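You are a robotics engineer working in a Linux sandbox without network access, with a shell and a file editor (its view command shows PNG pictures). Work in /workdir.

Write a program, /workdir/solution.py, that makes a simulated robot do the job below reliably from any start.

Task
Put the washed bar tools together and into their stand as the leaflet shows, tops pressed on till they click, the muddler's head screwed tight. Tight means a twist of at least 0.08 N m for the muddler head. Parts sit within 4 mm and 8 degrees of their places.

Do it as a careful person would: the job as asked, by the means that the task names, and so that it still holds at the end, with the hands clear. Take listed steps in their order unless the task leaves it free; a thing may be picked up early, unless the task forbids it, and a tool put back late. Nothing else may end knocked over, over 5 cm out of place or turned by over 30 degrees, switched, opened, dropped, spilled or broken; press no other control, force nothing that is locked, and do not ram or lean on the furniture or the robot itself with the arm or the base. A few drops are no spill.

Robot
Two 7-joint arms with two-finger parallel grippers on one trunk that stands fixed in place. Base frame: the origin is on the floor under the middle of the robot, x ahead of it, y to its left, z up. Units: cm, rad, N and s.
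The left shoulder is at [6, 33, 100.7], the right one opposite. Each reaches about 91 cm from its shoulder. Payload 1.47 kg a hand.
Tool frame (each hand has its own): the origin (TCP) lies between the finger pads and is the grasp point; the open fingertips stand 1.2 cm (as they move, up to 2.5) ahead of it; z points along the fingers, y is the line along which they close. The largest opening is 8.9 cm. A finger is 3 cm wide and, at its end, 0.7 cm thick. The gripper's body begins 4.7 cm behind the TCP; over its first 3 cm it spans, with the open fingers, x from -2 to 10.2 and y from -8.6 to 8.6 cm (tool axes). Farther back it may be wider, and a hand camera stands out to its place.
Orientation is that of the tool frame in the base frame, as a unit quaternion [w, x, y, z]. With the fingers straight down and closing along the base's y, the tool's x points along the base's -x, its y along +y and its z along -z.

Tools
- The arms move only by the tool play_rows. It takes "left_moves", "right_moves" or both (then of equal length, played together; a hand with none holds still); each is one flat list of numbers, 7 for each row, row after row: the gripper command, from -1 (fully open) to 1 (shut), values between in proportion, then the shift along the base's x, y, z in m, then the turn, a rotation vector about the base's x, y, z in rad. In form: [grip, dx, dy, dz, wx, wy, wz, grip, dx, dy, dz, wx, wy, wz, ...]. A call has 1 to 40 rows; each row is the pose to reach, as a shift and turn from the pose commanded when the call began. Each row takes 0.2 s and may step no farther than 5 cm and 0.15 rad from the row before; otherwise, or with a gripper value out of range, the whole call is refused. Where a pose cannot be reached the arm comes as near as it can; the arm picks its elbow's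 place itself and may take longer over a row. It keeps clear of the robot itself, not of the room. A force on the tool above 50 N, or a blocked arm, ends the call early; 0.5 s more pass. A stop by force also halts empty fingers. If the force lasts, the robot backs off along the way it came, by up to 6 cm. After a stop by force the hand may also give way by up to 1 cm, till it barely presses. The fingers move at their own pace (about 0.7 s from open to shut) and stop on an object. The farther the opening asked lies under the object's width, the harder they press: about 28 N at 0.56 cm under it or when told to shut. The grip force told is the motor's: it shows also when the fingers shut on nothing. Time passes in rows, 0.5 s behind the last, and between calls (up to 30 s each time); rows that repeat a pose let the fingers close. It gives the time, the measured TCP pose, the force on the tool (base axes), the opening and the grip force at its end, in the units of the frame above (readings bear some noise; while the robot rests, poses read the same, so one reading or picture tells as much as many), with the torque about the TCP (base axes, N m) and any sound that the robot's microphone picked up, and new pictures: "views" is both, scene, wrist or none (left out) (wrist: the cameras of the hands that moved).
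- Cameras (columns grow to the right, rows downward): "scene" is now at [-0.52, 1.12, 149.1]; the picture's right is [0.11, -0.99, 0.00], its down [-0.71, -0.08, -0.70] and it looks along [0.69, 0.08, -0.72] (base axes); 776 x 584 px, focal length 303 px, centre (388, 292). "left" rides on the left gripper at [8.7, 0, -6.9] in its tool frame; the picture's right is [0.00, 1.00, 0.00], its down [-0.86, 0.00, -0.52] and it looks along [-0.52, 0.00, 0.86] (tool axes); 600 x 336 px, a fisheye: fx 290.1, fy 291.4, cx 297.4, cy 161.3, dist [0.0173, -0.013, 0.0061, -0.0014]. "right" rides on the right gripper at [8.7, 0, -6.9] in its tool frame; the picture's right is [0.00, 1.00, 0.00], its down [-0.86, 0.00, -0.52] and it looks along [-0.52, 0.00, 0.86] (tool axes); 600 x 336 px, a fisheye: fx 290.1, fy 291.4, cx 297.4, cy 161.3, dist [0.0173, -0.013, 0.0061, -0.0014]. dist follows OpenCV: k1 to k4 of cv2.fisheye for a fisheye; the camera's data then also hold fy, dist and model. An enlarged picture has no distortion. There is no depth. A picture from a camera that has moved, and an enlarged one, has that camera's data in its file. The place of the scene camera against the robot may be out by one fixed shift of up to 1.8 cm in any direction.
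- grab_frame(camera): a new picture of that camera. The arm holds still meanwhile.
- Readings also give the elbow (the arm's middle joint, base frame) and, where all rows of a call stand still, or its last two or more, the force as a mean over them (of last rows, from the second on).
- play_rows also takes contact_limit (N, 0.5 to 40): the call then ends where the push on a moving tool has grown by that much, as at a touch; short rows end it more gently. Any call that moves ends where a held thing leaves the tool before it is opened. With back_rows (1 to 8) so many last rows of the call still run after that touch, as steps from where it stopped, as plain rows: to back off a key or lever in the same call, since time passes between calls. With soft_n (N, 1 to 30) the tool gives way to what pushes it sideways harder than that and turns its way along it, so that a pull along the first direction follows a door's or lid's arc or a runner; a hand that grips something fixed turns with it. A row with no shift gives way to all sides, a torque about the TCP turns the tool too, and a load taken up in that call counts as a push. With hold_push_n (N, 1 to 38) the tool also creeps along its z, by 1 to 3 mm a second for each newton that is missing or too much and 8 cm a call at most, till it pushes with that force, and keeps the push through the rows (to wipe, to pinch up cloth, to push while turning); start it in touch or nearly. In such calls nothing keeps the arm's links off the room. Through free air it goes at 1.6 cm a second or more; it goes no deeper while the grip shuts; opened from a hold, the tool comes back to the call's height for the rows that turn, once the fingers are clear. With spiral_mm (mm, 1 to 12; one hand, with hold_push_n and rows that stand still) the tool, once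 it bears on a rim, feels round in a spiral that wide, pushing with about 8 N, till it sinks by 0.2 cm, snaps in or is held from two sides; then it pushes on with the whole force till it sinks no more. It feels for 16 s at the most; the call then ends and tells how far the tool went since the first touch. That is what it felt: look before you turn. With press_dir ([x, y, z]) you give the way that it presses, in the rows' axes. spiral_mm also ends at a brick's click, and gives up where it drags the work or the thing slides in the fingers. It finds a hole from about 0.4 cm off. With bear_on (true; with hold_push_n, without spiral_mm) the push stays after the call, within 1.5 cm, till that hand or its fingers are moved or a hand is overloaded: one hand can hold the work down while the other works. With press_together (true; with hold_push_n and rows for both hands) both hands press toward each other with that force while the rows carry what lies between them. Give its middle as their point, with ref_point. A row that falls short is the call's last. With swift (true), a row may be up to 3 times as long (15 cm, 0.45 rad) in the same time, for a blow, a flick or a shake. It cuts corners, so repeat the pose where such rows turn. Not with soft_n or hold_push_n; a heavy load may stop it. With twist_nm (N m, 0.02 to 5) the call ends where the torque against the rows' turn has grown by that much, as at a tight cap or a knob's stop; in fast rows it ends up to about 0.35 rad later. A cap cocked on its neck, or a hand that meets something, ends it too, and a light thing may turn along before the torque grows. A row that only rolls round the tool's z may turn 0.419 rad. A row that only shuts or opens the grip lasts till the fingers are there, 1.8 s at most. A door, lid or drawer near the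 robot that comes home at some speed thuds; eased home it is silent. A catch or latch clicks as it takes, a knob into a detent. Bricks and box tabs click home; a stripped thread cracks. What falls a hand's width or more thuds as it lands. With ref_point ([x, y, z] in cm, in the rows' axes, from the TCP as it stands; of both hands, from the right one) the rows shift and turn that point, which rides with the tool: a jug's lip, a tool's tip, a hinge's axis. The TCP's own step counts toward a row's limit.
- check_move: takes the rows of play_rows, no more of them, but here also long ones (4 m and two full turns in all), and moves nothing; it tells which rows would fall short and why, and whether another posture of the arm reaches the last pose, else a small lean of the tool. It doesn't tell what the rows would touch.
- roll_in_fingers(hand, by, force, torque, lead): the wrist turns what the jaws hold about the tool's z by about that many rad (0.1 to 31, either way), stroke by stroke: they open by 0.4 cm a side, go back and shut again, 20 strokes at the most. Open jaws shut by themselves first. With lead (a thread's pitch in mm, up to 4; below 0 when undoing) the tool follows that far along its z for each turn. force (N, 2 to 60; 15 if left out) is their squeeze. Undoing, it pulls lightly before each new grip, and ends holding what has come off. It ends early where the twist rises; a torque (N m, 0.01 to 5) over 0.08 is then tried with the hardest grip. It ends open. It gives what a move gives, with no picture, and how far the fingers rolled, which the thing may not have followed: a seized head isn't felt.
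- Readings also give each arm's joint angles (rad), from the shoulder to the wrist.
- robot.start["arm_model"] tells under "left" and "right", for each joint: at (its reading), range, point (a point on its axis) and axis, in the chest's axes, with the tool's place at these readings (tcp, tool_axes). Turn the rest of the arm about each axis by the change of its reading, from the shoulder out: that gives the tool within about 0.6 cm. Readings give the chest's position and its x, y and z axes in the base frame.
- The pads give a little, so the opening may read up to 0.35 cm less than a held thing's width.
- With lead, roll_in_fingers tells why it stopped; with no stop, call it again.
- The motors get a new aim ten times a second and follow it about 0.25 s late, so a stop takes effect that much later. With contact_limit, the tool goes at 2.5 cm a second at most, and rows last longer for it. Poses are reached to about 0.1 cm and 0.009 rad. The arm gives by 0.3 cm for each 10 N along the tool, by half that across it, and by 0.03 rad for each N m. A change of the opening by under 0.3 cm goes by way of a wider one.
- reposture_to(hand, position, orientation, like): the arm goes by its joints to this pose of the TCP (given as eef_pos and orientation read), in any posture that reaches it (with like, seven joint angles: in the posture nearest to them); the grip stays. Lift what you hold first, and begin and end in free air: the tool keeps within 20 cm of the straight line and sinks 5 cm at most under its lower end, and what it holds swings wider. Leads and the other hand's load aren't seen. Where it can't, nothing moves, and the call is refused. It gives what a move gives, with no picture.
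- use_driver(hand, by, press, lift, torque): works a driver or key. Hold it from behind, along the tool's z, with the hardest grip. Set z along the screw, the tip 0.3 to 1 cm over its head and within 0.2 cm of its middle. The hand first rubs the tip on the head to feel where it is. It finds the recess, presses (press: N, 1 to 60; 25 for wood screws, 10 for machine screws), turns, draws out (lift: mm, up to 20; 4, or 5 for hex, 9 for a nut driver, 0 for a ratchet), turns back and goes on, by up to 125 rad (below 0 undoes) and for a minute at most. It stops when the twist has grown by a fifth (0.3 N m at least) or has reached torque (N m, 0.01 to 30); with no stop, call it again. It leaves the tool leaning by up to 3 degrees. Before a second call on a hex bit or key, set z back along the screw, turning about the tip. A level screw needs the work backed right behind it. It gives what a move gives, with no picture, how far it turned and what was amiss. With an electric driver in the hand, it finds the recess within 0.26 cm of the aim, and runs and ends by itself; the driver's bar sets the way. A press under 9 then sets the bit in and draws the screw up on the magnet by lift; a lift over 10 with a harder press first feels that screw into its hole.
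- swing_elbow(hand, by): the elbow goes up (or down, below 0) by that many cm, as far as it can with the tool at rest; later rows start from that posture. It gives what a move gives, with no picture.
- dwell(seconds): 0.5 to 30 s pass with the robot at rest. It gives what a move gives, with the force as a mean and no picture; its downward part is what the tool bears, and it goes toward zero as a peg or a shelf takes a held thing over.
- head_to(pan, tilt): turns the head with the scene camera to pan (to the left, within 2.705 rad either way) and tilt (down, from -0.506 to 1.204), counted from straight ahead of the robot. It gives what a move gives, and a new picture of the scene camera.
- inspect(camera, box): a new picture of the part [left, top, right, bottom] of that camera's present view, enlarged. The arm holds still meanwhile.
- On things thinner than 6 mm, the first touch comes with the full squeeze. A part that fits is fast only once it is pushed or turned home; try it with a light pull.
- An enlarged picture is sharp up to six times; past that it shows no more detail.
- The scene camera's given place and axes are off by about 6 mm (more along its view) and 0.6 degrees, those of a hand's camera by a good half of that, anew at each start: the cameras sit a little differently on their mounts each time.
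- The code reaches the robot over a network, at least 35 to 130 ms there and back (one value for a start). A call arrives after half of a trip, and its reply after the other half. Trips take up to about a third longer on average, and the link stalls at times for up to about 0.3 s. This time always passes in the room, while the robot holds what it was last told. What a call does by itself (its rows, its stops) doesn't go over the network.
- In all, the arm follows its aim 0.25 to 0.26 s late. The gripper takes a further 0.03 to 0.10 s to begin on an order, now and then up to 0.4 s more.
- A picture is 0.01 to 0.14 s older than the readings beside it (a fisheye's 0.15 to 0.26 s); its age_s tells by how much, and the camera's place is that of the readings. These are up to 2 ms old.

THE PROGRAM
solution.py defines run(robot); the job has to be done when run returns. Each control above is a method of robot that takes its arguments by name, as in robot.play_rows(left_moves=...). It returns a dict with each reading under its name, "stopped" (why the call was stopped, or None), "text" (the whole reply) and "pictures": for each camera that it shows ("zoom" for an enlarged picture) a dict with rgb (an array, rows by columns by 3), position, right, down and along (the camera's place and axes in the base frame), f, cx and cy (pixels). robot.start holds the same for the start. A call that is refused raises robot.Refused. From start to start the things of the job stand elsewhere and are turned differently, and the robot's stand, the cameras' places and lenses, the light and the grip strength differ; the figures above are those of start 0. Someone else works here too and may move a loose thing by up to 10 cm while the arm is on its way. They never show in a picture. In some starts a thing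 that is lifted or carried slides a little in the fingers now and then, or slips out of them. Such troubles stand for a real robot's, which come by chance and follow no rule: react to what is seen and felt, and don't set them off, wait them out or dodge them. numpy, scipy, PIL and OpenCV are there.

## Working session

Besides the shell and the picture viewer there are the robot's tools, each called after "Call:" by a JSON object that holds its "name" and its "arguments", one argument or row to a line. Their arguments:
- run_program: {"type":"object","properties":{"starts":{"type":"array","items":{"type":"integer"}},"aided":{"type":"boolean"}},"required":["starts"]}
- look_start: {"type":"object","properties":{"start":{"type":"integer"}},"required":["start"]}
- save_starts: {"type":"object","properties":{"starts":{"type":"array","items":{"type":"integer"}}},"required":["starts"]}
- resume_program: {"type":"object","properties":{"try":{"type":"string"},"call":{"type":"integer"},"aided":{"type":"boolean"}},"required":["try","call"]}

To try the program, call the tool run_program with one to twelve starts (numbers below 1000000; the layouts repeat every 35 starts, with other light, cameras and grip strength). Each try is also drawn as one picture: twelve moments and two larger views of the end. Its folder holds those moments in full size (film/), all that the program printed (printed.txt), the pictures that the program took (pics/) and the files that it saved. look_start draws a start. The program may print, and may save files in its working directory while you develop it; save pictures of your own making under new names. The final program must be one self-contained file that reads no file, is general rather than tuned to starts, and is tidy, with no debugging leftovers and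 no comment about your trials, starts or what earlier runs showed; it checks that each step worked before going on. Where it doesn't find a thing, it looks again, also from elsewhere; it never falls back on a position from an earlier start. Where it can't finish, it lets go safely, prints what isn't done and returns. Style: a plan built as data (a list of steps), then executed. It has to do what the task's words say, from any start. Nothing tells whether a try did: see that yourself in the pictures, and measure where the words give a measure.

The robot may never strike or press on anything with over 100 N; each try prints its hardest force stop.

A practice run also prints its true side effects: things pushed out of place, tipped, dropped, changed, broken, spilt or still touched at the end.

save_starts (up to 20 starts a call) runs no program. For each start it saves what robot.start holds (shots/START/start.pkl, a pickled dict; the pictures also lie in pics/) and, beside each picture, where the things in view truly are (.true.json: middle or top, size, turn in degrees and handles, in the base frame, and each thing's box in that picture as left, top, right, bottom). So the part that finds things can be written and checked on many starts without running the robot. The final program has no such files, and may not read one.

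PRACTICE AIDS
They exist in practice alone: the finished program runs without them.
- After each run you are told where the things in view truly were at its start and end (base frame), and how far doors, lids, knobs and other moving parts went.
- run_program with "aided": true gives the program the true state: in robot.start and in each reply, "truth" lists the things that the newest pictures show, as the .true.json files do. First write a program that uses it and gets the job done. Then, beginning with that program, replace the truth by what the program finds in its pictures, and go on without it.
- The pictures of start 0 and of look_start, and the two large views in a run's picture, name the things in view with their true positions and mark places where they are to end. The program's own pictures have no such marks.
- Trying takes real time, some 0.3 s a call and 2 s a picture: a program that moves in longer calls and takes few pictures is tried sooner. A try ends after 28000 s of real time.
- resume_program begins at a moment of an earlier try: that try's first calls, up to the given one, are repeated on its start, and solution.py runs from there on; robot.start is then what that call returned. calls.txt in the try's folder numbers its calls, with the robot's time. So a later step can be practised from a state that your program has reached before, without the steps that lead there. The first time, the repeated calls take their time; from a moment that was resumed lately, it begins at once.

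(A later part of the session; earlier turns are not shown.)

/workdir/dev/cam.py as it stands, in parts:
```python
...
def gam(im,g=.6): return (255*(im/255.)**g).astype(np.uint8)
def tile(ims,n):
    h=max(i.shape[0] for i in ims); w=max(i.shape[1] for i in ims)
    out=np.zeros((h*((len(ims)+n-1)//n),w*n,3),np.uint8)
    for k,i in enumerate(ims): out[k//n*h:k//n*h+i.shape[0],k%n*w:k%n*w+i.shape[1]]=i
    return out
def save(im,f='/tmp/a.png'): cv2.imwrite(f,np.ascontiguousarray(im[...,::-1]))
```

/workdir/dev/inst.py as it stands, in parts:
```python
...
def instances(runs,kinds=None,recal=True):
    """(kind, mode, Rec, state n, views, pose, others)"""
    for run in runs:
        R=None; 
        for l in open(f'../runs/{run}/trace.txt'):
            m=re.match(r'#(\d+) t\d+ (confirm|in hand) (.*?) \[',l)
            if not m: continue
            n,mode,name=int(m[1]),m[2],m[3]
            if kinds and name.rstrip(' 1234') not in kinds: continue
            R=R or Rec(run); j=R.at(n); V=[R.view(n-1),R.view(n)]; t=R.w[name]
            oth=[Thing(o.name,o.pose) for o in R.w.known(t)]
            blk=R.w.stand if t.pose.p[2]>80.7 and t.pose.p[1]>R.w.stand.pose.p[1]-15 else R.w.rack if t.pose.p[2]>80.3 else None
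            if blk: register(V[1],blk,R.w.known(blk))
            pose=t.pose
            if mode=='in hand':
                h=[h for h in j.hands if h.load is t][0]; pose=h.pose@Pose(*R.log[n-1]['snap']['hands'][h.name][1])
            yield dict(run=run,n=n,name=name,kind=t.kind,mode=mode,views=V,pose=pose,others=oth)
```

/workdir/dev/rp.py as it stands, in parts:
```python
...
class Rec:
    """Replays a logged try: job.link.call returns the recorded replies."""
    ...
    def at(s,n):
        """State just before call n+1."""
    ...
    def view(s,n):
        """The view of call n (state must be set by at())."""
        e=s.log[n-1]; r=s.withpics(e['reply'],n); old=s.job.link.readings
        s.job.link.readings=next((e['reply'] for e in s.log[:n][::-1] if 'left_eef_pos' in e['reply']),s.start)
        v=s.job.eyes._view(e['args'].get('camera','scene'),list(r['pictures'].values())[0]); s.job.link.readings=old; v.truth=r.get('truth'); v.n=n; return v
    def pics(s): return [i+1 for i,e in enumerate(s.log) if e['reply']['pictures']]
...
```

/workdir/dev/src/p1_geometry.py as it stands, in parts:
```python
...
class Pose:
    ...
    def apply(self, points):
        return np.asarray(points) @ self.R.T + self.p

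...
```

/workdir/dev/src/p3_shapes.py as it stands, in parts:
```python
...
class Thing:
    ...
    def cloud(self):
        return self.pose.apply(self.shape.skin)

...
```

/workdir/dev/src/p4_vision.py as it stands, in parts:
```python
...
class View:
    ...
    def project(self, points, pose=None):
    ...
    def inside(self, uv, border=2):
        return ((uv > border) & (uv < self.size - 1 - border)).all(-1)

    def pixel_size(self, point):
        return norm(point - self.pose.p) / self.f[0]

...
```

```bash
cd /workdir/runs; for s in 3 5 7; do echo "--- $s"; grep -v '^      ' 016_start$s/trace.txt | grep -v 'transfer .* NONE' | cut -c1-210 | head -60; done
```

```text
--- 3
#0 t0 CASE 3 ('body', 'top', 'cap') {'body': 1, 'top': 1, 'cap': 1}
#51 t62 identify [] (177s)
#51 t62 survey 
#51 t62 ===== put body
#51 t62 transfer body left p30 h-9 r1.6 o7.5 -> left p30 h-26 r1.6 o7.5 (2s)
#58 t103 confirm body [61.26 23.90 80.00] tilt 0.0 yaw 0 score 0.91 TRUE d[0.06 0.   0.  ] yaw 235.0 {'tilt': 0} stand [61.22 -3.2 ] (4s)
#63 t110 close_on body gap 5.48 of 5.66 F[0.1 0.2 1.8] (3s)
#66 t121 DROP body 17 tip 35 [60.81 20.72 95.78] tilt 35.0 yaw -11
#67 t124    play_rows left {} ['heard: thud']  [62.38, 16.39, 102.64] F [-0.1, 0.7, 0.1] T [-0.03, 0.02, 0.0] g 0.02
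#67 t124 PRINT the body left the fingers
#82 t151 fit_fallen body at [54.8 15.1 82.5] views 3: [58.70 17.73 82.49] tilt 88.1 yaw 33 score 0.90 (12s)
#82 t151 hunt body [58.70 17.73 82.49] tilt 88.1 yaw 33 TRUE d[0.   0.05 0.06] yaw 19.0 {'tilt': 87} (57s)
#82 t151 identify [('handle', 'None', False)] (3s)
#95 t190 fit_fallen handle at [46.9 20.6 82.5] views 3: [54.52 18.83 81.09] tilt 90.0 yaw -18 score 0.70 (15s)
#95 t190 hunt handle [54.52 18.83 81.09] tilt 90.0 yaw -18 TRUE d[-0.05  0.03 -0.01] yaw 162.0 {'tilt': 90} (90s)
#95 t190 ===== put body
#95 t190 rescue body [58.70 17.73 82.49] tilt 88.1 yaw 33 left p23 h33 r0.8 o7.5 -> left p65 h-26 r1.6 o7.5 m1.2 w5.65 stand (56s)
#102 t233 confirm body [58.55 17.46 82.49] tilt 88.1 yaw 33 score 0.73 TRUE d[-0.16 -0.2   0.06] yaw 19.0 {'tilt': 87} stand [61.22 -3.2 ] (5s)
#106 t239    play_rows left {'contact_limit': 4} [] stopped in row 11 (left hand): the force on the tool changed by as much as was asked; the  [50.36, 12.1, 85.01] F [-0.5, 0.2, 1.3] T [-0.03, -0.03, -0.07] g 7
#106 t239 PRINT no grip on the body: the fingers met something on their way to it
#123 t270 fit_fallen body at [54.8 15.1 82.5] views 3: [58.70 17.71 82.45] tilt 87.8 yaw 33 score 0.92 (10s)
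#123 t270 hunt body [58.70 17.71 82.45] tilt 87.8 yaw 33 TRUE d[0.01 0.02 0.04] yaw 19.0 {'tilt': 87} (51s)
#123 t270 ===== put body
#123 t270 rescue body [58.70 17.71 82.45] tilt 87.8 yaw 33 right p20 h-15 r1.3 o7.5 -> right p75 h47 r1.6 o7.5 m1.3 w5.65 stand (46s)
#130 t317 confirm body [58.69 17.60 82.45] tilt 87.8 yaw 33 score 0.84 TRUE d[-0.01 -0.08  0.04] yaw 19.0 {'tilt': 87} stand [61.22 -3.2 ] (3s)
#135 t324 close_on body gap 5.62 of 5.65 F[0.4 0.5 0.1] (3s)
#141 t343 in hand body [64.71 3.98 86.41] tilt 1.0 yaw -148 moved [ 0.12 -0.04 -0.  ] score 0.88 n2 TRUE d[-0.08 -0.02  0.11] yaw 134.0 {'tilt': 1}
#148 t354    play_rows right {'contact_limit': 3} [] stopped in row 25 (right hand): the force on the tool changed by as much as was asked; the [63.76, 3.11, 89.69] F [0.6, 0.5, 0.6] T [0.05, -0.03, -0.04] g 5.
#148 t354 lower body True short 0.12 off [0.02 0.04] (12s)
#152 t357 confirm body [64.54 3.98 80.80] tilt 0.6 yaw -148 score 0.91 TRUE d[-0.12 -0.09 -0.  ] yaw 134.0 {'tilt': 0} stand [61.17 -3.18] (3s)
#156 t366 ===== press_on top
#156 t366 transfer top left p25 h-10 r1.6 o4.3 -> left p25 h-26 r1.6 o4.3 (1s)
#163 t379 confirm top [49.72 25.28 80.00] tilt 0.0 yaw 0 score 0.77 TRUE d[0.02 0.08 0.05] yaw 257.0 {'tilt': 0} stand [61.22 -3.2 ] (3s)
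#169 t385 close_on top gap 2.55 of 2.54 F[ 0.7 -0.3  0.5] (2s)
#172 t391 DROP top 2 tip 35 [45.81 24.91 88.90] tilt 35.2 yaw 0
#173 t394    play_rows left {} ['heard: thud']  [49.64, 25.24, 94.45] F [-0.1, -0.6, 0.3] T [0.02, 0.01, 0.01] g 0.03
#173 t394 PRINT the top left the fingers
#190 t421 fit_fallen top at [41.9 12.  82.5] views 3: [44.61 10.99 82.40] tilt 10.6 yaw -102 score 0.24 (8s)
#197 t443 PRINT the left hand stopped: it fell short
#224 t484 fit_fallen top at [41.9 11.8 82.5] views 3: [49.04 11.34 79.76] tilt 2.4 yaw -0 score 0.07 (7s)
#231 t504 PRINT the left hand stopped: it fell short
#258 t547 fit_fallen top at [41.9 11.9 82.5] views 3: [44.01 11.97 82.35] tilt 13.2 yaw -200 score 0.29 (7s)
#265 t568 PRINT the left hand stopped: it fell short
#292 t612 fit_fallen top at [41.8 12.  82.5] views 3: [43.90 11.42 82.40] tilt 14.3 yaw -161 score 0.28 (8s)
#303 t638 fit_fallen top at [49.8 11.2 82.5] views 3: [43.11 11.85 82.22] tilt 16.2 yaw -173 score 0.22 (7s)
#310 t658 PRINT the left hand stopped: it fell short
#312 t664 PRINT not done: press_on top, press_on cap
#312 t664 real time 1619 s cpu 283 s mem 388 MB
--- 5
#0 t0 CASE 7 ('body', 'top', 'cap') {'body': 1, 'top': 1, 'cap': 1}
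#51 t69 identify [] (162s)
#51 t69 survey 
#51 t69 ===== put body
#51 t69 transfer body left p30 h-6 r1.6 o7.5 -> left p30 h-15 r1.6 o7.5 (0s)
#58 t109 confirm body [74.22 25.90 80.00] tilt 0.0 yaw 0 score 0.89 TRUE d[ 0.02 -0.    0.  ] yaw 32.0 {'tilt': 0} stand [71.2   6.84] (4s)
#63 t116 close_on body gap 5.51 of 5.66 F[0.  0.3 0.3] (4s)
#65 t122 DROP body 10 tip 0 [74.50 19.11 86.92] tilt 0.2 yaw -6
#71 t135 in hand body [74.41 14.14 83.27] tilt 0.6 yaw -9 moved [-0.1   0.12 -3.15] score 0.80 n47 TRUE d[-0.15  0.01 -0.23] yaw 24.0 {'tilt': 1}
#79 t151    play_rows left {'contact_limit': 3} [] stopped in row 28 (left hand): the force on the tool changed by as much as was asked; the  [74.4, 14.07, 92.01] F [0.2, 0.7, -0.6] T [-0.02, 0.01, -0.01] g 5.5
#79 t151 lower body True short -0.17 off [ 0.04 -0.06] (13s)
#83 t155 confirm body [74.70 14.04 80.80] tilt 0.1 yaw -10 score 0.87 TRUE d[-0.09  0.04  0.  ] yaw 24.0 {'tilt': 0} stand [71.22  6.81] (4s)
#87 t160 ===== press_on top
#87 t160 transfer top left p25 h1 r1.6 o4.3 -> left p25 h-15 r1.6 o4.3 (2s)
#94 t174 confirm top [59.83 33.72 80.00] tilt 0.0 yaw 0 score 0.80 TRUE d[0.03 0.02 0.05] yaw -16.0 {'tilt': 0} stand [71.2   6.84] (4s)
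#99 t179 close_on top gap 2.56 of 2.54 F[-0.2  0.  -0.6] (2s)
#102 t185 DROP top 1 tip 35 [57.89 37.15 87.76] tilt 35.1 yaw -5
#103 t188 PRINT the top left the fingers
#118 t214 fit_fallen top at [55.3 36.3 82.5] views 3: [55.43 36.35 80.00] tilt 0.0 yaw 0 score 0.89 (23s)
#118 t214 hunt top [55.43 36.35 80.00] tilt 0.0 yaw 0 TRUE d[0.03 0.05 0.05] yaw 45.0 {'tilt': 0} (67s)
#118 t214 ===== press_on top
#118 t214 transfer top left p25 h4 r1.6 o4.3 -> left p25 h-15 r1.6 o4.3 (1s)
#126 t238 PRINT the top is not where it was
#130 t242 identify [('top', '[58.03 28.01 80.00] tilt 0.0 yaw 0', np.False_)] (2s)
#130 t242 ===== press_on top
#130 t242 transfer top left p25 h-95 r1.4 o4.3 -> left p25 h-15 r1.6 o4.3 (0s)
#137 t259 confirm top [58.02 27.99 80.00] tilt 0.0 yaw 0 score 0.75 TRUE d[-0.08 -0.01  0.05] yaw 46.0 {'tilt': 0} stand [71.2   6.84] (3s)
#142 t264 close_on top gap 2.52 of 2.54 F[ 0.2  0.2 -0.6] (2s)
#148 t283 in hand top [74.84 14.08 93.17] tilt 0.7 yaw 80 moved [0.07 0.01 0.14] score 0.74 n20 TRUE d[ 0.01 -0.02  0.22] yaw 126.0 {'tilt': 0}
#152 t291    play_rows left {'contact_limit': 3} ['heard: snap'] stopped in row 10 (left hand): the force on the tool changed by as much as was asked; the  [74.68, 14.04, 96.5] F [0.3, 0.3, -1.0] T [0.01, -0.01
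#152 t291 lower top True short 0.22 off [ 0.02 -0.01] (4s)
#157 t295 confirm top [74.72 14.09 89.70] tilt 1.3 yaw 80 score 0.86 TRUE d[-0.03  0.07 -0.05] yaw 126.0 {'tilt': 0} stand [71.21  6.81] (3s)
#161 t301 ===== press_on cap
#161 t301 transfer cap left p35 h22 r1.6 o4.9 -> left p35 h-15 r1.6 o4.9 (4s)
#168 t320 confirm cap [85.42 43.27 80.00] tilt 0.0 yaw 0 score 0.85 TRUE d[0.02 0.07 0.05] yaw 192.0 {'tilt': 0} stand [71.2   6.84] (4s)
#174 t327 close_on cap gap 3.14 of 3.14 F[ 0.7 -1.   1.2] (4s)
#176 t339 DROP cap 34 tip 0 [77.51 21.61 97.14] tilt 0.1 yaw -28
#177 t342    play_rows left {} ['heard: thud']  [76.98, 21.62, 100.6] F [-0.6, -0.3, -0.6] T [-0.01, -0.01, 0.0] g 0.02
#177 t342 PRINT the cap left the fingers
#192 t369 fit_fallen cap at [88.4 46.8 82.5] views 3: [90.48 47.80 80.00] tilt 0.0 yaw 0 score 0.90 (8s)
#192 t369 hunt cap [90.48 47.80 80.00] tilt 0.0 yaw 0 TRUE d[-0.02  0.1   0.05] yaw -38.0 {'tilt': 180} (48s)
#192 t369 ===== press_on cap
#192 t369 rescue cap [90.48 47.80 80.00] tilt 0.0 yaw 0 NONE (11s)
#192 t369 rescue cap [90.48 47.80 80.00] tilt 0.0 yaw 0 NONE (14s)
#192 t369 PRINT no grip on the cap keeps clear of the other things
#204 t413 last_look missing [] (27s)
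#204 t413 ===== press_on cap
#204 t413 rescue cap [90.48 47.80 80.00] tilt 0.0 yaw 0 NONE (12s)
#204 t413 rescue cap [90.48 47.80 80.00] tilt 0.0 yaw 0 NONE (13s)
#204 t413 PRINT no grip on the cap keeps clear of the other things
#216 t456 last_look missing [] (28s)
#216 t456 ===== press_on cap
#216 t456 rescue cap [90.48 47.80 80.00] tilt 0.0 yaw 0 NONE (11s)
#216 t456 rescue cap [90.48 47.80 80.00] tilt 0.0 yaw 0 NONE (11s)
#216 t456 PRINT no grip on the cap keeps clear of the other things
#228 t495 last_look missing [] (26s)
#228 t495 PRINT not done: press_on cap
#228 t495 real time 1241 s cpu 213 s mem 329 MB
--- 7
#0 t0 CASE 4 ('body', 'top', 'cap') {'body': 1, 'top': 1, 'cap': 1}
#51 t66 identify [] (162s)
#51 t66 survey 
#51 t66 ===== put body
#51 t66 transfer body left p40 h70 r1.3 o6.9 -> left p40 h-26 r1.6 o7.5 (7s)
#58 t107 confirm body [74.24 26.61 80.00] tilt 0.0 yaw 0 score 0.96 TRUE d[0.04 0.01 0.  ] yaw 186.0 {'tilt': 0} stand [71.23 -8.19] (4s)
#63 t114 close_on body gap 5.50 of 5.66 F[0.9 0.3 0.2] (4s)
#65 t121 DROP body 15 tip 0 [70.59 18.82 89.99] tilt 0.2 yaw -27
#66 t124    play_rows left {} ['heard: thud']  [70.08, 18.34, 98.15] F [0.3, 0.4, 0.7] T [-0.02, -0.01, 0.04] g 0.0
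#66 t124 PRINT the body left the fingers
#81 t151 fit_fallen body at [76.1 21.1 82.5] views 3: [71.37 19.12 82.36] tilt 87.3 yaw -157 score 0.92 (7s)
#81 t151 hunt body [71.37 19.12 82.36] tilt 87.3 yaw -157 TRUE d[ 0.08  0.03 -0.01] yaw 200.0 {'tilt': 87} (52s)
#81 t151 ===== put body
#81 t151 rescue body [71.37 19.12 82.36] tilt 87.3 yaw -157 left p30 h-62 r1.6 o7.5 -> left p90 h-11 r1.0 o7.5 m0.5 w5.65 stand (66s)
#85 t187 PRINT no longer in place: kettle
#89 t192 identify [('kettle', '[96.69 -18.52 80.00] tilt 0.0 yaw 0', np.False_)] (1s)
#89 t192 ===== put body
#89 t192 rescue body [71.37 19.12 82.36] tilt 87.3 yaw -157 left p30 h-62 r1.6 o7.5 -> left p90 h-11 r1.0 o7.5 m0.5 w5.65 stand (70s)
#96 t235 confirm body [71.35 19.14 82.36] tilt 87.3 yaw -157 score 0.81 TRUE d[ 0.07  0.02 -0.01] yaw 200.0 {'tilt': 87} stand [71.23 -8.19] (4s)
#98 t236 PRINT no longer in place: cup 2
#102 t243 identify [('cup 2', '[82.27 -76.10 80.00] tilt 0.0 yaw 0', np.True_)] (0s)
#102 t243 ===== put body
#102 t243 rescue body [71.35 19.14 82.36] tilt 87.3 yaw -157 left p30 h-63 r1.6 o7.5 -> left p90 h-11 r1.0 o7.5 m0.5 w5.65 stand (51s)
#106 t278 PRINT no longer in place: kettle
#110 t284 identify [('kettle', '[96.69 -18.52 80.00] tilt 0.0 yaw 0', np.True_)] (1s)
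#110 t284 ===== put body
#110 t284 rescue body [71.35 19.14 82.36] tilt 87.3 yaw -157 left p30 h-63 r1.6 o7.5 -> left p90 h-11 r1.0 o7.5 m0.5 w5.65 stand (41s)
#117 t327 confirm body [71.38 19.14 82.36] tilt 87.3 yaw -157 score 0.81 TRUE d[ 0.09  0.02 -0.01] yaw 200.0 {'tilt': 87} stand [71.23 -8.19] (3s)
#122 t336 close_on body gap 5.58 of 5.65 F[-0.4  0.4  1. ] (3s)
#128 t357 in hand body [75.52 -0.88 86.41] tilt 5.2 yaw -161 moved [ 0.94  0.06 -0.03] score 0.86 n2 TRUE d[-0.03  0.1  -0.21] yaw 155.0 {'tilt': 6}
#134 t362 in hand body [74.64 -0.95 86.39] tilt 0.3 yaw -161 moved [ 0.02 -0.02  0.  ] score 0.84 n2 TRUE d[-0.04  0.04 -0.11] yaw 155.0 {'tilt': 1}
#141 t373    play_rows left {'contact_limit': 3} [] stopped in row 27 (left hand): the force on the tool changed by as much as was asked; the  [72.87, -0.77, 90.89] F [0.5, 0.8, 1.0] T [0.04, -0.02, 0.01] g 5.5
#141 t373 lower body True short -0.08 off [ 0.01 -0.09] (13s)
#145 t376 confirm body [74.61 -1.03 80.80] tilt 0.1 yaw -161 score 0.95 TRUE d[-0.08  0.07  0.  ] yaw 155.0 {'tilt': 0} stand [71.23 -8.17] (4s)
#149 t384 ===== press_on top
#149 t384 transfer top left p25 h-15 r1.6 o4.3 -> left p25 h-26 r1.6 o4.3 (1s)
#156 t399 confirm top [52.52 20.81 80.00] tilt 0.0 yaw 0 score 0.78 TRUE d[0.02 0.01 0.05] yaw 98.0 {'tilt': 0} stand [71.23 -8.19] (4s)
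#162 t405 close_on top gap 2.57 of 2.54 F[-0.5  0.5 -0.4] (2s)
#165 t414 DROP top 12 tip 35 [48.59 21.98 98.62] tilt 35.3 yaw -3
#166 t417    play_rows left {} ['heard: thud, thud']  [52.22, 20.89, 104.28] F [0.7, 0.2, -0.9] T [0.01, -0.02, 0.0] g 0.01
#166 t417 PRINT the top left the fingers
#181 t444 fit_fallen top at [77.7 -1.4 82.5] views 3: [74.70 -1.09 89.73] tilt 1.4 yaw -161 score 0.13 (7s)
#192 t471 fit_fallen top at [84.2 -1.5 82.5] views 3: [75.03 -1.27 86.84] tilt 171.2 yaw -17 score 0.54 (7s)
#205 t499 fit_fallen top at [48.6 22.  82.5] views 3: [47.35 29.70 80.00] tilt 0.0 yaw 0 score -1.00 (6s)
#205 t499 hunt top [75.03 -1.27 86.84] tilt 171.2 yaw -17 TRUE d[ 26.82 149.97  81.82] yaw 156.0 {'tilt': 0} (165s)
#205 t499 ===== press_on top
#205 t499 Traceback (most recent call last):
  File "solution.py", line 2469, in run
    try: _run(robot)
  File "solution.py", line 2367, in run
    if is_done(job, step) or not is_ready(job, step) or not attempt(job, step):
  File "solution.py", line 2462, in attempt
    _say('=====', step.action.__name__, step.part); r = _att(job, step); _dump(job.link.robot); return r
  File "solution.py", line 2355, in attempt
    trouble = job.safely(step.action, job, job.world[step.part])
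  File "solution.py", line 2305, in safely
    action(*arguments)
    ~~~~~~^^^^^^^^^^^^
  File "solution.py", line 2229, in press_on
    self.put(thing, clicks=True)
```

```bash
cd /workdir/runs; for s in 2 4 8; do echo "--- $s"; grep -v '^      ' 016_start$s/trace.txt | grep '^#' | grep -v 'transfer .* NONE' | cut -c1-210 | head -60; done
```

```text
--- 2
#0 t0 CASE 1 ('body', 'top', 'cap') {'body': 1, 'top': 1, 'cap': 1}
#51 t65 identify ['pick 4'] (212s)
#51 t65 survey 
#51 t65 ===== put body
#51 t65 transfer body left p30 h2 r1.6 o7.5 -> left p30 h-17 r1.6 o7.5 (1s)
#58 t105 confirm body [73.46 35.68 80.00] tilt 0.0 yaw 0 score 0.98 TRUE d[0.06 0.08 0.  ] yaw -33.0 {'tilt': 0} stand [66.23  6.84] (4s)
#63 t112 close_on body gap 5.55 of 5.66 F[ 0.2  0.2 -0.6] (3s)
#66 t120 DROP body 12 tip 35 [67.80 24.28 89.96] tilt 35.1 yaw -2
#67 t122 PRINT the body left the fingers
#82 t149 fit_fallen body at [75.3 21.3 82.5] views 3: [70.90 20.51 82.36] tilt 87.3 yaw -171 score 0.87 (9s)
#82 t149 hunt body [70.90 20.51 82.36] tilt 87.3 yaw -171 TRUE d[ 0.03  0.01 -0.01] yaw 56.0 {'tilt': 87} (58s)
#82 t149 identify [('pick 4', '[60.76 -21.74 80.60] tilt 1.4 yaw -3', False)] (0s)
#82 t149 ===== put body
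#82 t149 rescue body [70.90 20.51 82.36] tilt 87.3 yaw -171 NONE (17s)
#82 t149 Traceback (most recent call last):
#82 t149 real time 576 s cpu 119 s mem 319 MB
--- 4
#0 t0 CASE 6 ('body', 'top', 'cap') {'body': 1, 'top': 1, 'cap': 1}
#51 t62 identify ['pick 4'] (164s)
#51 t62 survey 
#51 t62 ===== put body
#51 t62 transfer body left p30 h-15 r1.6 o7.5 -> left p30 h-23 r1.6 o7.5 (1s)
#59 t102 PRINT the body is not where it was
#63 t108 identify [('body', '[69.11 14.42 80.00] tilt 0.0 yaw 0', np.False_), ('pick 4', '[64.36 -33.25 80.60] tilt 1.4 yaw -1', False)] (3s)
#63 t108 ===== put body
#63 t108 transfer body left p30 h-31 r1.6 o7.5 -> left p30 h-23 r1.6 o7.5 (0s)
#70 t124 confirm body [68.97 14.35 80.00] tilt 0.0 yaw 0 score 0.92 TRUE d[0.07 0.05 0.  ] yaw 78.0 {'tilt': 0} stand [71.23 -3.14] (5s)
#75 t131 close_on body gap 5.60 of 5.66 F[ 0.4  0.2 -0.2] (3s)
#77 t134 DROP body 2 tip 0 [68.99 14.37 86.03] tilt 0.1 yaw -0
#78 t137 PRINT the body left the fingers
#93 t162 fit_fallen body at [68.7 22.3 82.5] views 3: [70.18 17.44 82.42] tilt 87.6 yaw -71 score 0.91 (17s)
#93 t162 hunt body [70.18 17.44 82.42] tilt 87.6 yaw -71 TRUE d[-0.02  0.07  0.02] yaw 111.0 {'tilt': 87} (58s)
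#93 t162 identify [('small thimble', 'None', False)] (3s)
#104 t192 fit_fallen small thimble at [53.9 23.6 82.5] views 3: [53.91 26.73 81.43] tilt 91.3 yaw -237 score 0.81 (11s)
#104 t192 hunt small thimble [53.91 26.73 81.43] tilt 91.3 yaw -237 TRUE d[-0.01  0.07  0.06] yaw -57.0 {'tilt': 90} (61s)
#104 t192 ===== put body
#104 t192 Traceback (most recent call last):
#104 t192 real time 667 s cpu 153 s mem 344 MB
--- 8
#0 t0 CASE 0 ('body', 'top', 'cap') {'body': 1, 'top': 1, 'cap': 1}
#51 t58 identify [] (159s)
#51 t58 survey 
#51 t58 ===== put body
#51 t58 transfer body left p30 h-8 r1.6 o7.5 -> left p30 h-22 r1.6 o6.9 (3s)
#58 t98 confirm body [65.13 24.98 80.00] tilt 0.0 yaw 0 score 0.80 TRUE d[ 0.03 -0.12  0.  ] yaw 177.0 {'tilt': 0} stand [61.2   1.79] (4s)
#65 t106 close_on body gap 5.59 of 5.66 F[ 0.1 -0.3  0. ] (2s)
#67 t114 DROP body 24 tip 0 [51.57 16.46 90.04] tilt 0.2 yaw -8
#68 t117    play_rows left {} ['heard: thud']  [51.37, 16.55, 98.3] F [-0.3, 0.4, 0.3] T [0.02, 0.01, 0.01] g 0.0
#68 t117 PRINT the body left the fingers
#83 t142 fit_fallen body at [53.6 17.2 82.5] views 3: [51.66 16.51 80.00] tilt 0.0 yaw 0 score 0.93 (12s)
#83 t142 hunt body [51.66 16.51 80.00] tilt 0.0 yaw 0 TRUE d[0.06 0.01 0.  ] yaw 172.0 {'tilt': 0} (52s)
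#83 t142 ===== put body
#83 t142 transfer body left p30 h-95 r1.6 o7.5 -> left p30 h-22 r1.6 o6.9 (0s)
#90 t165 confirm body [51.65 16.51 80.00] tilt 0.0 yaw 0 score 0.66 TRUE d[0.05 0.01 0.  ] yaw 172.0 {'tilt': 0} stand [61.17  1.78] (6s)
#95 t172 close_on body gap 5.58 of 5.66 F[-0.4 -0.7  0. ] (3s)
#101 t186 in hand body [64.63 8.92 86.41] tilt 0.4 yaw 73 moved [ 0.05 -0.02  0.  ] score 0.83 n2 TRUE d[ 0.01 -0.05  0.01] yaw 245.0 {'tilt': 0}
#104 t194    play_rows left {'contact_limit': 3} [] stopped in row 28 (left hand): the force on the tool changed by as much as was asked; the  [64.49, 8.98, 88.99] F [0.1, 0.1, 1.2] T [-0.04, -0.01, 0.04] g 5.5
#104 t194 lower body True short -0.02 off [ 0.09 -0.06] (13s)
#108 t197 confirm body [64.86 8.72 80.80] tilt 1.8 yaw 73 score 0.82 TRUE d[ 0.13 -0.19 -0.  ] yaw 245.0 {'tilt': 0} stand [61.27  1.7 ] (5s)
#112 t203 ===== press_on top
#112 t203 transfer top left p25 h12 r1.6 o4.3 -> left p25 h-22 r1.6 o4.3 (1s)
#119 t217 confirm top [54.12 30.36 80.00] tilt 0.0 yaw 0 score 0.75 TRUE d[ 0.02 -0.04  0.05] yaw -16.0 {'tilt': 0} stand [61.2   1.79] (4s)
#124 t222 close_on top gap 2.57 of 2.54 F[0.5 1.3 0.4] (2s)
#126 t227 DROP top 2 tip 0 [54.07 30.39 86.07] tilt 0.1 yaw -0
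#127 t229 PRINT the top left the fingers
#142 t254 fit_fallen top at [59.1 34.7 82.5] views 3: [58.26 33.12 83.67] tilt 121.6 yaw -116 score 0.80 (20s)
#142 t254 hunt top [58.26 33.12 83.67] tilt 121.6 yaw -116 TRUE d[ 0.   -0.03  0.03] yaw 91.0 {'tilt': 121} (65s)
#142 t254 identify [('head', '[56.79 -37.26 80.00] tilt 0.0 yaw 0', np.False_)] (2s)
#142 t254 ===== press_on top
#142 t254 Traceback (most recent call last):
#142 t254 real time 729 s cpu 111 s mem 324 MB
```

```bash
cd /workdir/dev; cat rp.py; cat sheet.py; ls ../runs/016_start5/pics | tail -30; cat ed.py
```

```text
from lib import *
import os
class Rec:
    """Replays a logged try: job.link.call returns the recorded replies."""
    class Refused(Exception): pass
    def __init__(s,run):
        s.dir=f'/workdir/runs/{run}'; d=pickle.load(open(s.dir+'/log.pkl','rb')); s.log=d['log']; s.end=d['end']; s.file=dict(zip([0]+s.pics(),sorted({int(f.split('_')[0]) for f in os.listdir(s.dir+'/pics')}))); s.start=s.withpics(d['start'],0); s.n=0
        s.job=Job(s); s.w=s.job.world
        n=[i for i,e in enumerate(s.log) if e['name']=='head_to'][0]+1; s.at(n-1); s.job.eyes.turn_head(0,0)
    def withpics(s,r,n):
        r=dict(r); r['pictures']={c:dict(p,rgb=cv2.imread(f'{s.dir}/pics/{s.file[n]:03d}_{c}.png')[...,::-1].copy()) for c,p in r['pictures'].items()}; return r
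    def __getattr__(s,name):
        def f(**k):
            e=s.log[s.n]; s.n+=1; assert e['name']==name,(s.n,e['name'],name); return s.withpics(e['reply'],s.n)
        return f
    def at(s,n):
        """State just before call n+1."""
        s.n=n; j=s.job; sn=s.log[n]['snap'] if n<len(s.log) else s.end; P=lambda p:p and Pose(*p)
        for k,p in sn['things'].items(): j.world[k].pose=P(p)
        for k,p in sn['mounts'].items(): j.eyes.cameras[k].mount=P(p)
        for h in j.hands:
            l,ho,aim=sn['hands'][h.name]; h.load=l and j.world[l]; h.hold=P(ho); h.aim=P(aim)
        j.link.readings=next((e['reply'] for e in s.log[:n][::-1] if 'left_eef_pos' in e['reply']),s.start)
        return j
    def view(s,n):
        """The view of call n (state must be set by at())."""
        e=s.log[n-1]; r=s.withpics(e['reply'],n); old=s.job.link.readings
        s.job.link.readings=next((e['reply'] for e in s.log[:n][::-1] if 'left_eef_pos' in e['reply']),s.start)
        v=s.job.eyes._view(e['args'].get('camera','scene'),list(r['pictures'].values())[0]); s.job.link.readings=old; v.truth=r.get('truth'); v.n=n; return v
    def pics(s): return [i+1 for i,e in enumerate(s.log) if e['reply']['pictures']]
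def sup(v,t,others,n=300,pad=1.25,pose=None):
    pose=pose or t.pose; uv=v.project(pose.apply(t.shape.skin)); uv=np.clip(uv,-20,v.size+20); c=(uv.min(0)+uv.max(0))/2; h=(uv.max(0)-uv.min(0)).max()/2*pad+3; sc=n/2/h
    M=np.array([[sc,0,n/2-sc*c[0]],[0,sc,n/2-sc*c[1]]]); im=cv2.warpAffine(gam(np.clip(v.rgb,0,255),.7),M,(n,n),flags=cv2.INTER_CUBIC)
    o=[x for x in others if x is not t]; s=v.support(t.shape,pose,o)
    for u,a in zip(v.outline(t.shape,pose,o)[1]*sc+M[:,2],s): cv2.circle(im,(int(u[0]*16),int(u[1]*16)),12,(0,255,0) if a>.4 else (255,0,255),-1,cv2.LINE_AA,4)
    cv=v.colour_votes(t.shape,pose,o)
    cv2.putText(im,'%s #%s e%.2f n%d c%d/%d'%(t.name,getattr(v,'n',''),s.mean() if len(s) else 0,len(s),cv.sum(),cv.size),(2,12),0,.42,(255,255,0)); return im
import sys,glob
from cam import *
d=sorted(glob.glob('/workdir/runs/%s*'%sys.argv[1]))[-1]
L=pickle.load(open(d+'/log.pkl','rb')); ims=[]
n=int(sys.argv[2]) if len(sys.argv)>2 else 3
for e in L:
    im=gam(e['pic']['rgb'],.7); s=min(1,1800/n/im.shape[1]); im=cv2.resize(im,None,fx=s,fy=s,interpolation=cv2.INTER_AREA)
    cv2.putText(im,e['tag'],(5,15),0,.5,(255,255,255)); ims.append(im)
save(tile(ims,n))
228_zoom.json
228_zoom.png
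231_zoom.json
231_zoom.png
235_zoom.json
235_zoom.png
237_zoom.json
237_zoom.png
239_zoom.json
239_zoom.png
240_zoom.json
240_zoom.png
241_zoom.json
241_zoom.png
244_zoom.json
244_zoom.png
248_zoom.json
248_zoom.png
250_zoom.json
250_zoom.png
252_zoom.json
252_zoom.png
253_zoom.json
253_zoom.png
254_zoom.json
254_zoom.png
257_zoom.json
257_zoom.png
261_zoom.json
261_zoom.png
def sub(f,a,b):
    f='/workdir/dev/src/'+f if '/' not in f else f
    s=open(f).read(); assert s.count(a)==1,(f,a[:60],s.count(a)); open(f,'w').write(s.replace(a,b))
def span(f,a,b,new):
    """replace from start of a up to (not including) b; b None = to the end"""
    f='/workdir/dev/src/'+f if '/' not in f else f
    s=open(f).read(); assert s.count(a)==1,(f,a[:60],s.count(a)); i=s.index(a); j=s.index(b,i) if b else len(s); open(f,'w').write(s[:i]+new+s[j:])
```

```bash
cd /workdir/dev; cat lib.py cam.py | head -60; cat > x1.py <<'E'
from rp import *
ims=[]
for run,lo,hi in (('016_start5',177,192),('016_start0',162,177),('016_start0',185,223),('016_start6',191,214),('016_start5',161,169)):
    r=Rec(run); 
    for n in r.pics():
        if lo<n<=hi:
            j=r.at(hi if hi-lo<20 else n); v=r.view(n); t=j.world['cap']
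            if not t.pose: continue
            p=t.pose
            uv=v.project(t.middle)
            if not v.inside(uv) or r.log[n-1]['name']!='inspect': continue
            if v.pixel_size(t.middle)>0.06: continue
            uv=v.project(p.apply(t.shape.skin)); c=(uv.min(0)+uv.max(0))/2; h=(uv.max(0)-uv.min(0)).max()/2*1.4+3; sc=220/2/h
            M=np.array([[sc,0,110-sc*c[0]],[0,sc,110-sc*c[1]]]); im=cv2.warpAffine(gam(np.clip(v.rgb,0,255),.7),M,(220,220),flags=cv2.INTER_CUBIC)
            cv2.putText(im,'%s #%d %s'%(run[4:],n,v.camera.name),(2,12),0,.42,(255,255,0)); ims.append(im)
save(tile(ims,7))
E
OMP_NUM_THREADS=1 python3 x1.py
```

```text
import glob,pickle,sys,time
for f in sorted(glob.glob('/workdir/dev/src/p*.py')): exec(compile(open(f).read(),f,'exec'))
from cam import tile,save,gam,grid
np.set_printoptions(linewidth=200,suppress=True,precision=3)
TN={'brass shaker body':'body','bitters bottle':'bottle','wooden muddler handle':'handle','large thimble measure':'large thimble','small thimble measure':'small thimble','brass stirrer':'stirrer','cocktail pick':'pick','julep strainer':'julep','lemon reamer':'reamer','brass strainer top':'top','brass shaker cap':'cap','muddler head':'head'}
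def qpose(st,h):
    w,x,y,z=st[h+'_orientation']; return Pose(st[h+'_eef_pos'],Rotation.from_quat([x,y,z,w]).as_matrix())
def load(run):
    L=pickle.load(open(f'/workdir/runs/{run}/log.pkl','rb')); C={'scene':Camera('scene',1.5),'left':Camera('left',.4),'right':Camera('right',.4)}; V=[]
    for e in L:
        g=[(qpose(e['state'],h),gripper(e['state'][h+'_finger_gap']),.03) for h in('left','right')] if e['state'] else []
        v=View(e['pic'],C[e['cam']],g); v.tag=e['tag']; v.truth=e['truth']; v.state=e['state']; V.append(v)
    return V,C
def truths(s):
    from g4 import truth
    out=[]
    for t in truth(s):
        k=TN[t['name']]; out.append(Thing(k,Pose([*t['centre'][:2],t['foot_top_z'][0]],about_z(t['yaw']+90 if k in('stirrer','julep') else 0))))
    return out
def draw(v,things,others=(),sc=1,col=(0,255,0),g=.7):
    im=gam(np.clip(v.rgb,0,255),g)
    if sc!=1: im=cv2.resize(im,None,fx=sc,fy=sc,interpolation=cv2.INTER_CUBIC)
    for t in things:
        _,uv,_=v.outline(t.shape,t.pose,[o for o in others if o is not t])
        for u in (uv+.5)*sc-.5: im[int(round(u[1])),int(round(u[0]))]=col
    return im
def crop(v,t,others=(),n=300,pad=1.25):
    uv=v.project(t.cloud()); c=(uv.min(0)+uv.max(0))/2; h=(uv.max(0)-uv.min(0)).max()/2*pad+3; sc=n/2/h
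    M=np.array([[sc,0,n/2-sc*c[0]],[0,sc,n/2-sc*c[1]]]); im=cv2.warpAffine(gam(np.clip(v.rgb,0,255),.7),M,(n,n),flags=cv2.INTER_CUBIC)
    for u in v.outline(t.shape,t.pose,[o for o in others if o is not t])[1]*sc+M[:,2]: cv2.circle(im,(int(u[0]*16),int(u[1]*16)),10,(0,255,0),-1,cv2.LINE_AA,4)
    return im
S0={0:(71.4,6.8),1:(60.2,5.6),2:(66,6),3:(61.6,-1.8),4:(72,-4),5:(71.2,6.2),6:(66.2,2.8),7:(70.2,-9.2),8:(61.8,3.4),9:(66.4,7.8)}
def loadcal(s):
    out=pickle.load(open('/workdir/dev/cal011.pkl','rb')); V,C=load(f'011_start{s}')
    for k in C: C[k].mount=Pose(*out[s][2][k])
    return V,C,Thing('stand',Pose(*out[s][:2]))
def rect(v,frame,xr,yr,sc,g=.7):
    Y,X=np.meshgrid(np.arange(yr[1],yr[0],-1/sc),np.arange(xr[1],xr[0],-1/sc)); uv=v.project(frame.apply(np.stack([X,Y,0*X],-1))).astype(np.float32)
    return gam(np.clip(cv2.remap(v.rgb,uv,None,cv2.INTER_CUBIC),0,255),g)
def scene(s):
    V,C,st=loadcal(s); T=truths(s); j=[t for t in T if t.kind=='julep'][0]; W=[v for v in V if v.tag in('over','half','cal')]
    rk=Thing('rack'); rk.pose=fit(rk.shape,Pose([*j.pose.p[:2],83.8],j.pose.R),W,(1,1,0,0,0,.1),others=T).pose
    T.append(Thing('pourer',rk.pose@Pose(rk.shape.seat('pourer',1.6))))
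    return V,C,st,rk,T,W
import numpy as np, cv2, pickle
def proj(pic,P):
    P=np.asarray(P,float); d=P-pic['position']
    x,y,z=d@pic['right'],d@pic['down'],d@pic['along']
    if pic.get('model')=='fisheye':
        r=np.hypot(x,y)+1e-12; t=np.arctan2(r,z); k=pic['dist']
        td=t*(1+k[0]*t**2+k[1]*t**4+k[2]*t**6+k[3]*t**8)
        return np.stack([pic['cx']+pic['f']*td*x/r,pic['cy']+pic['fy']*td*y/r],-1)
    return np.stack([pic['cx']+pic['f']*x/z,pic['cy']+pic['f']*y/z],-1)
def rectify(pic,o,u,v,ur,vr,s):
    U,V=np.meshgrid(np.arange(ur[0],ur[1],1/s),np.arange(vr[1],vr[0],-1/s))
    P=o+U[...,None]*u+V[...,None]*v
    m=proj(pic,P).astype(np.float32)
    return cv2.remap(pic['rgb'],m[...,0],m[...,1],cv2.INTER_CUBIC)
def grid(im,ur,vr,s,step=1,lab=2):
    im=im.copy(); ov=im.copy()
```

```bash
cd /workdir/dev; grep -n "def save" -A3 cam.py; ls -la /tmp/*.png | tail -3
```

```text
33:def save(im,f='/tmp/a.png'): cv2.imwrite(f,np.ascontiguousarray(im[...,::-1]))
-rw-r--r-- 1 agent agent 2909905 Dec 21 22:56 /tmp/b.png
-rw-r--r-- 1 agent agent  917809 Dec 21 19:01 /tmp/c.png
-rw-r--r-- 1 agent agent 1027514 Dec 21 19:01 /tmp/d.png
```

View /tmp/a.png

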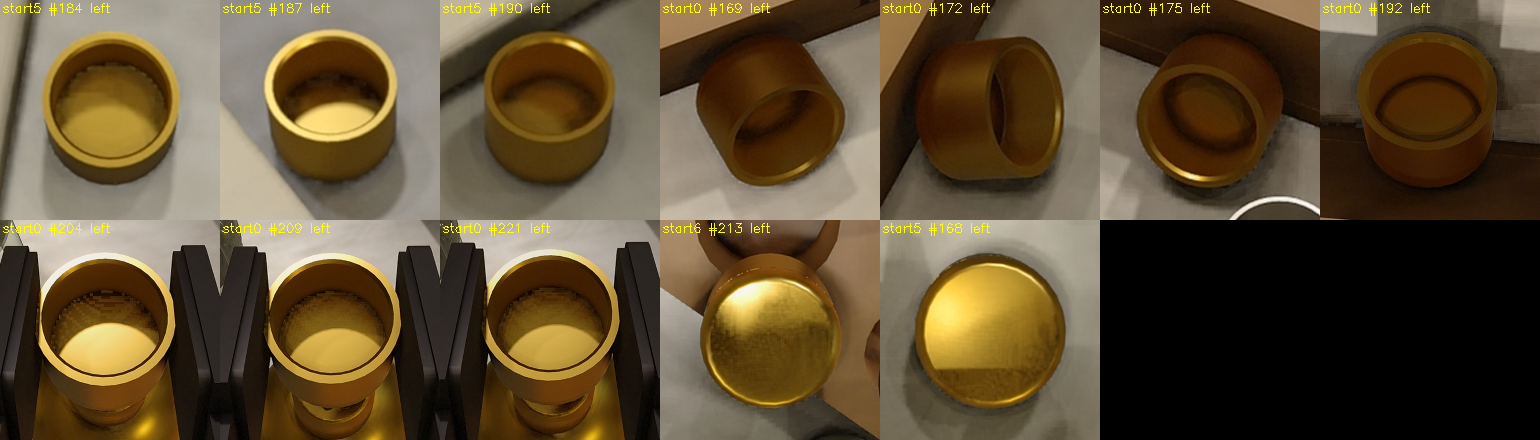

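```bash
cd /workdir/dev; cat > x2.py <<'E'
from rp import *
import re
ims=[]
def cut(v,t,tag,n=220):
    uv=v.project(t.cloud()); c=(uv.min(0)+uv.max(0))/2; h=(uv.max(0)-uv.min(0)).max()/2*1.3+3; sc=n/2/h
    M=np.array([[sc,0,n/2-sc*c[0]],[0,sc,n/2-sc*c[1]]]); im=cv2.warpAffine(gam(np.clip(v.rgb,0,255),.7),M,(n,n),flags=cv2.INTER_CUBIC)
    cv2.putText(im,tag,(2,12),0,.42,(255,255,0)); return im
r=Rec('016_start4'); j=r.at(104)
for n in r.pics():
    if 93<n<=104: ims.append(cut(r.view(n),j.world['small thimble'],'%d'%n))
for s in (11,13,14,15):
    run=f'015_start{s}'; r=Rec(run); tr=open(r.dir+'/trace.txt').read()
    for name in ('large thimble','small thimble','head'):
        for m in list(re.finditer(r'#(\d+) t\d+ (confirm|in hand) '+name,tr))[:2]:
            n=int(m[1]); j=r.at(n); k=[x for x in r.pics() if x<=n and r.log[x-1]['args'].get('camera')!='scene'][-1]
            ims.append(cut(r.view(k),j.world[name],'%d %s %s'%(s,m[2],name)))
save(tile(ims,7))
E
OMP_NUM_THREADS=1 python3 x2.py
```

```text
(no output)
```

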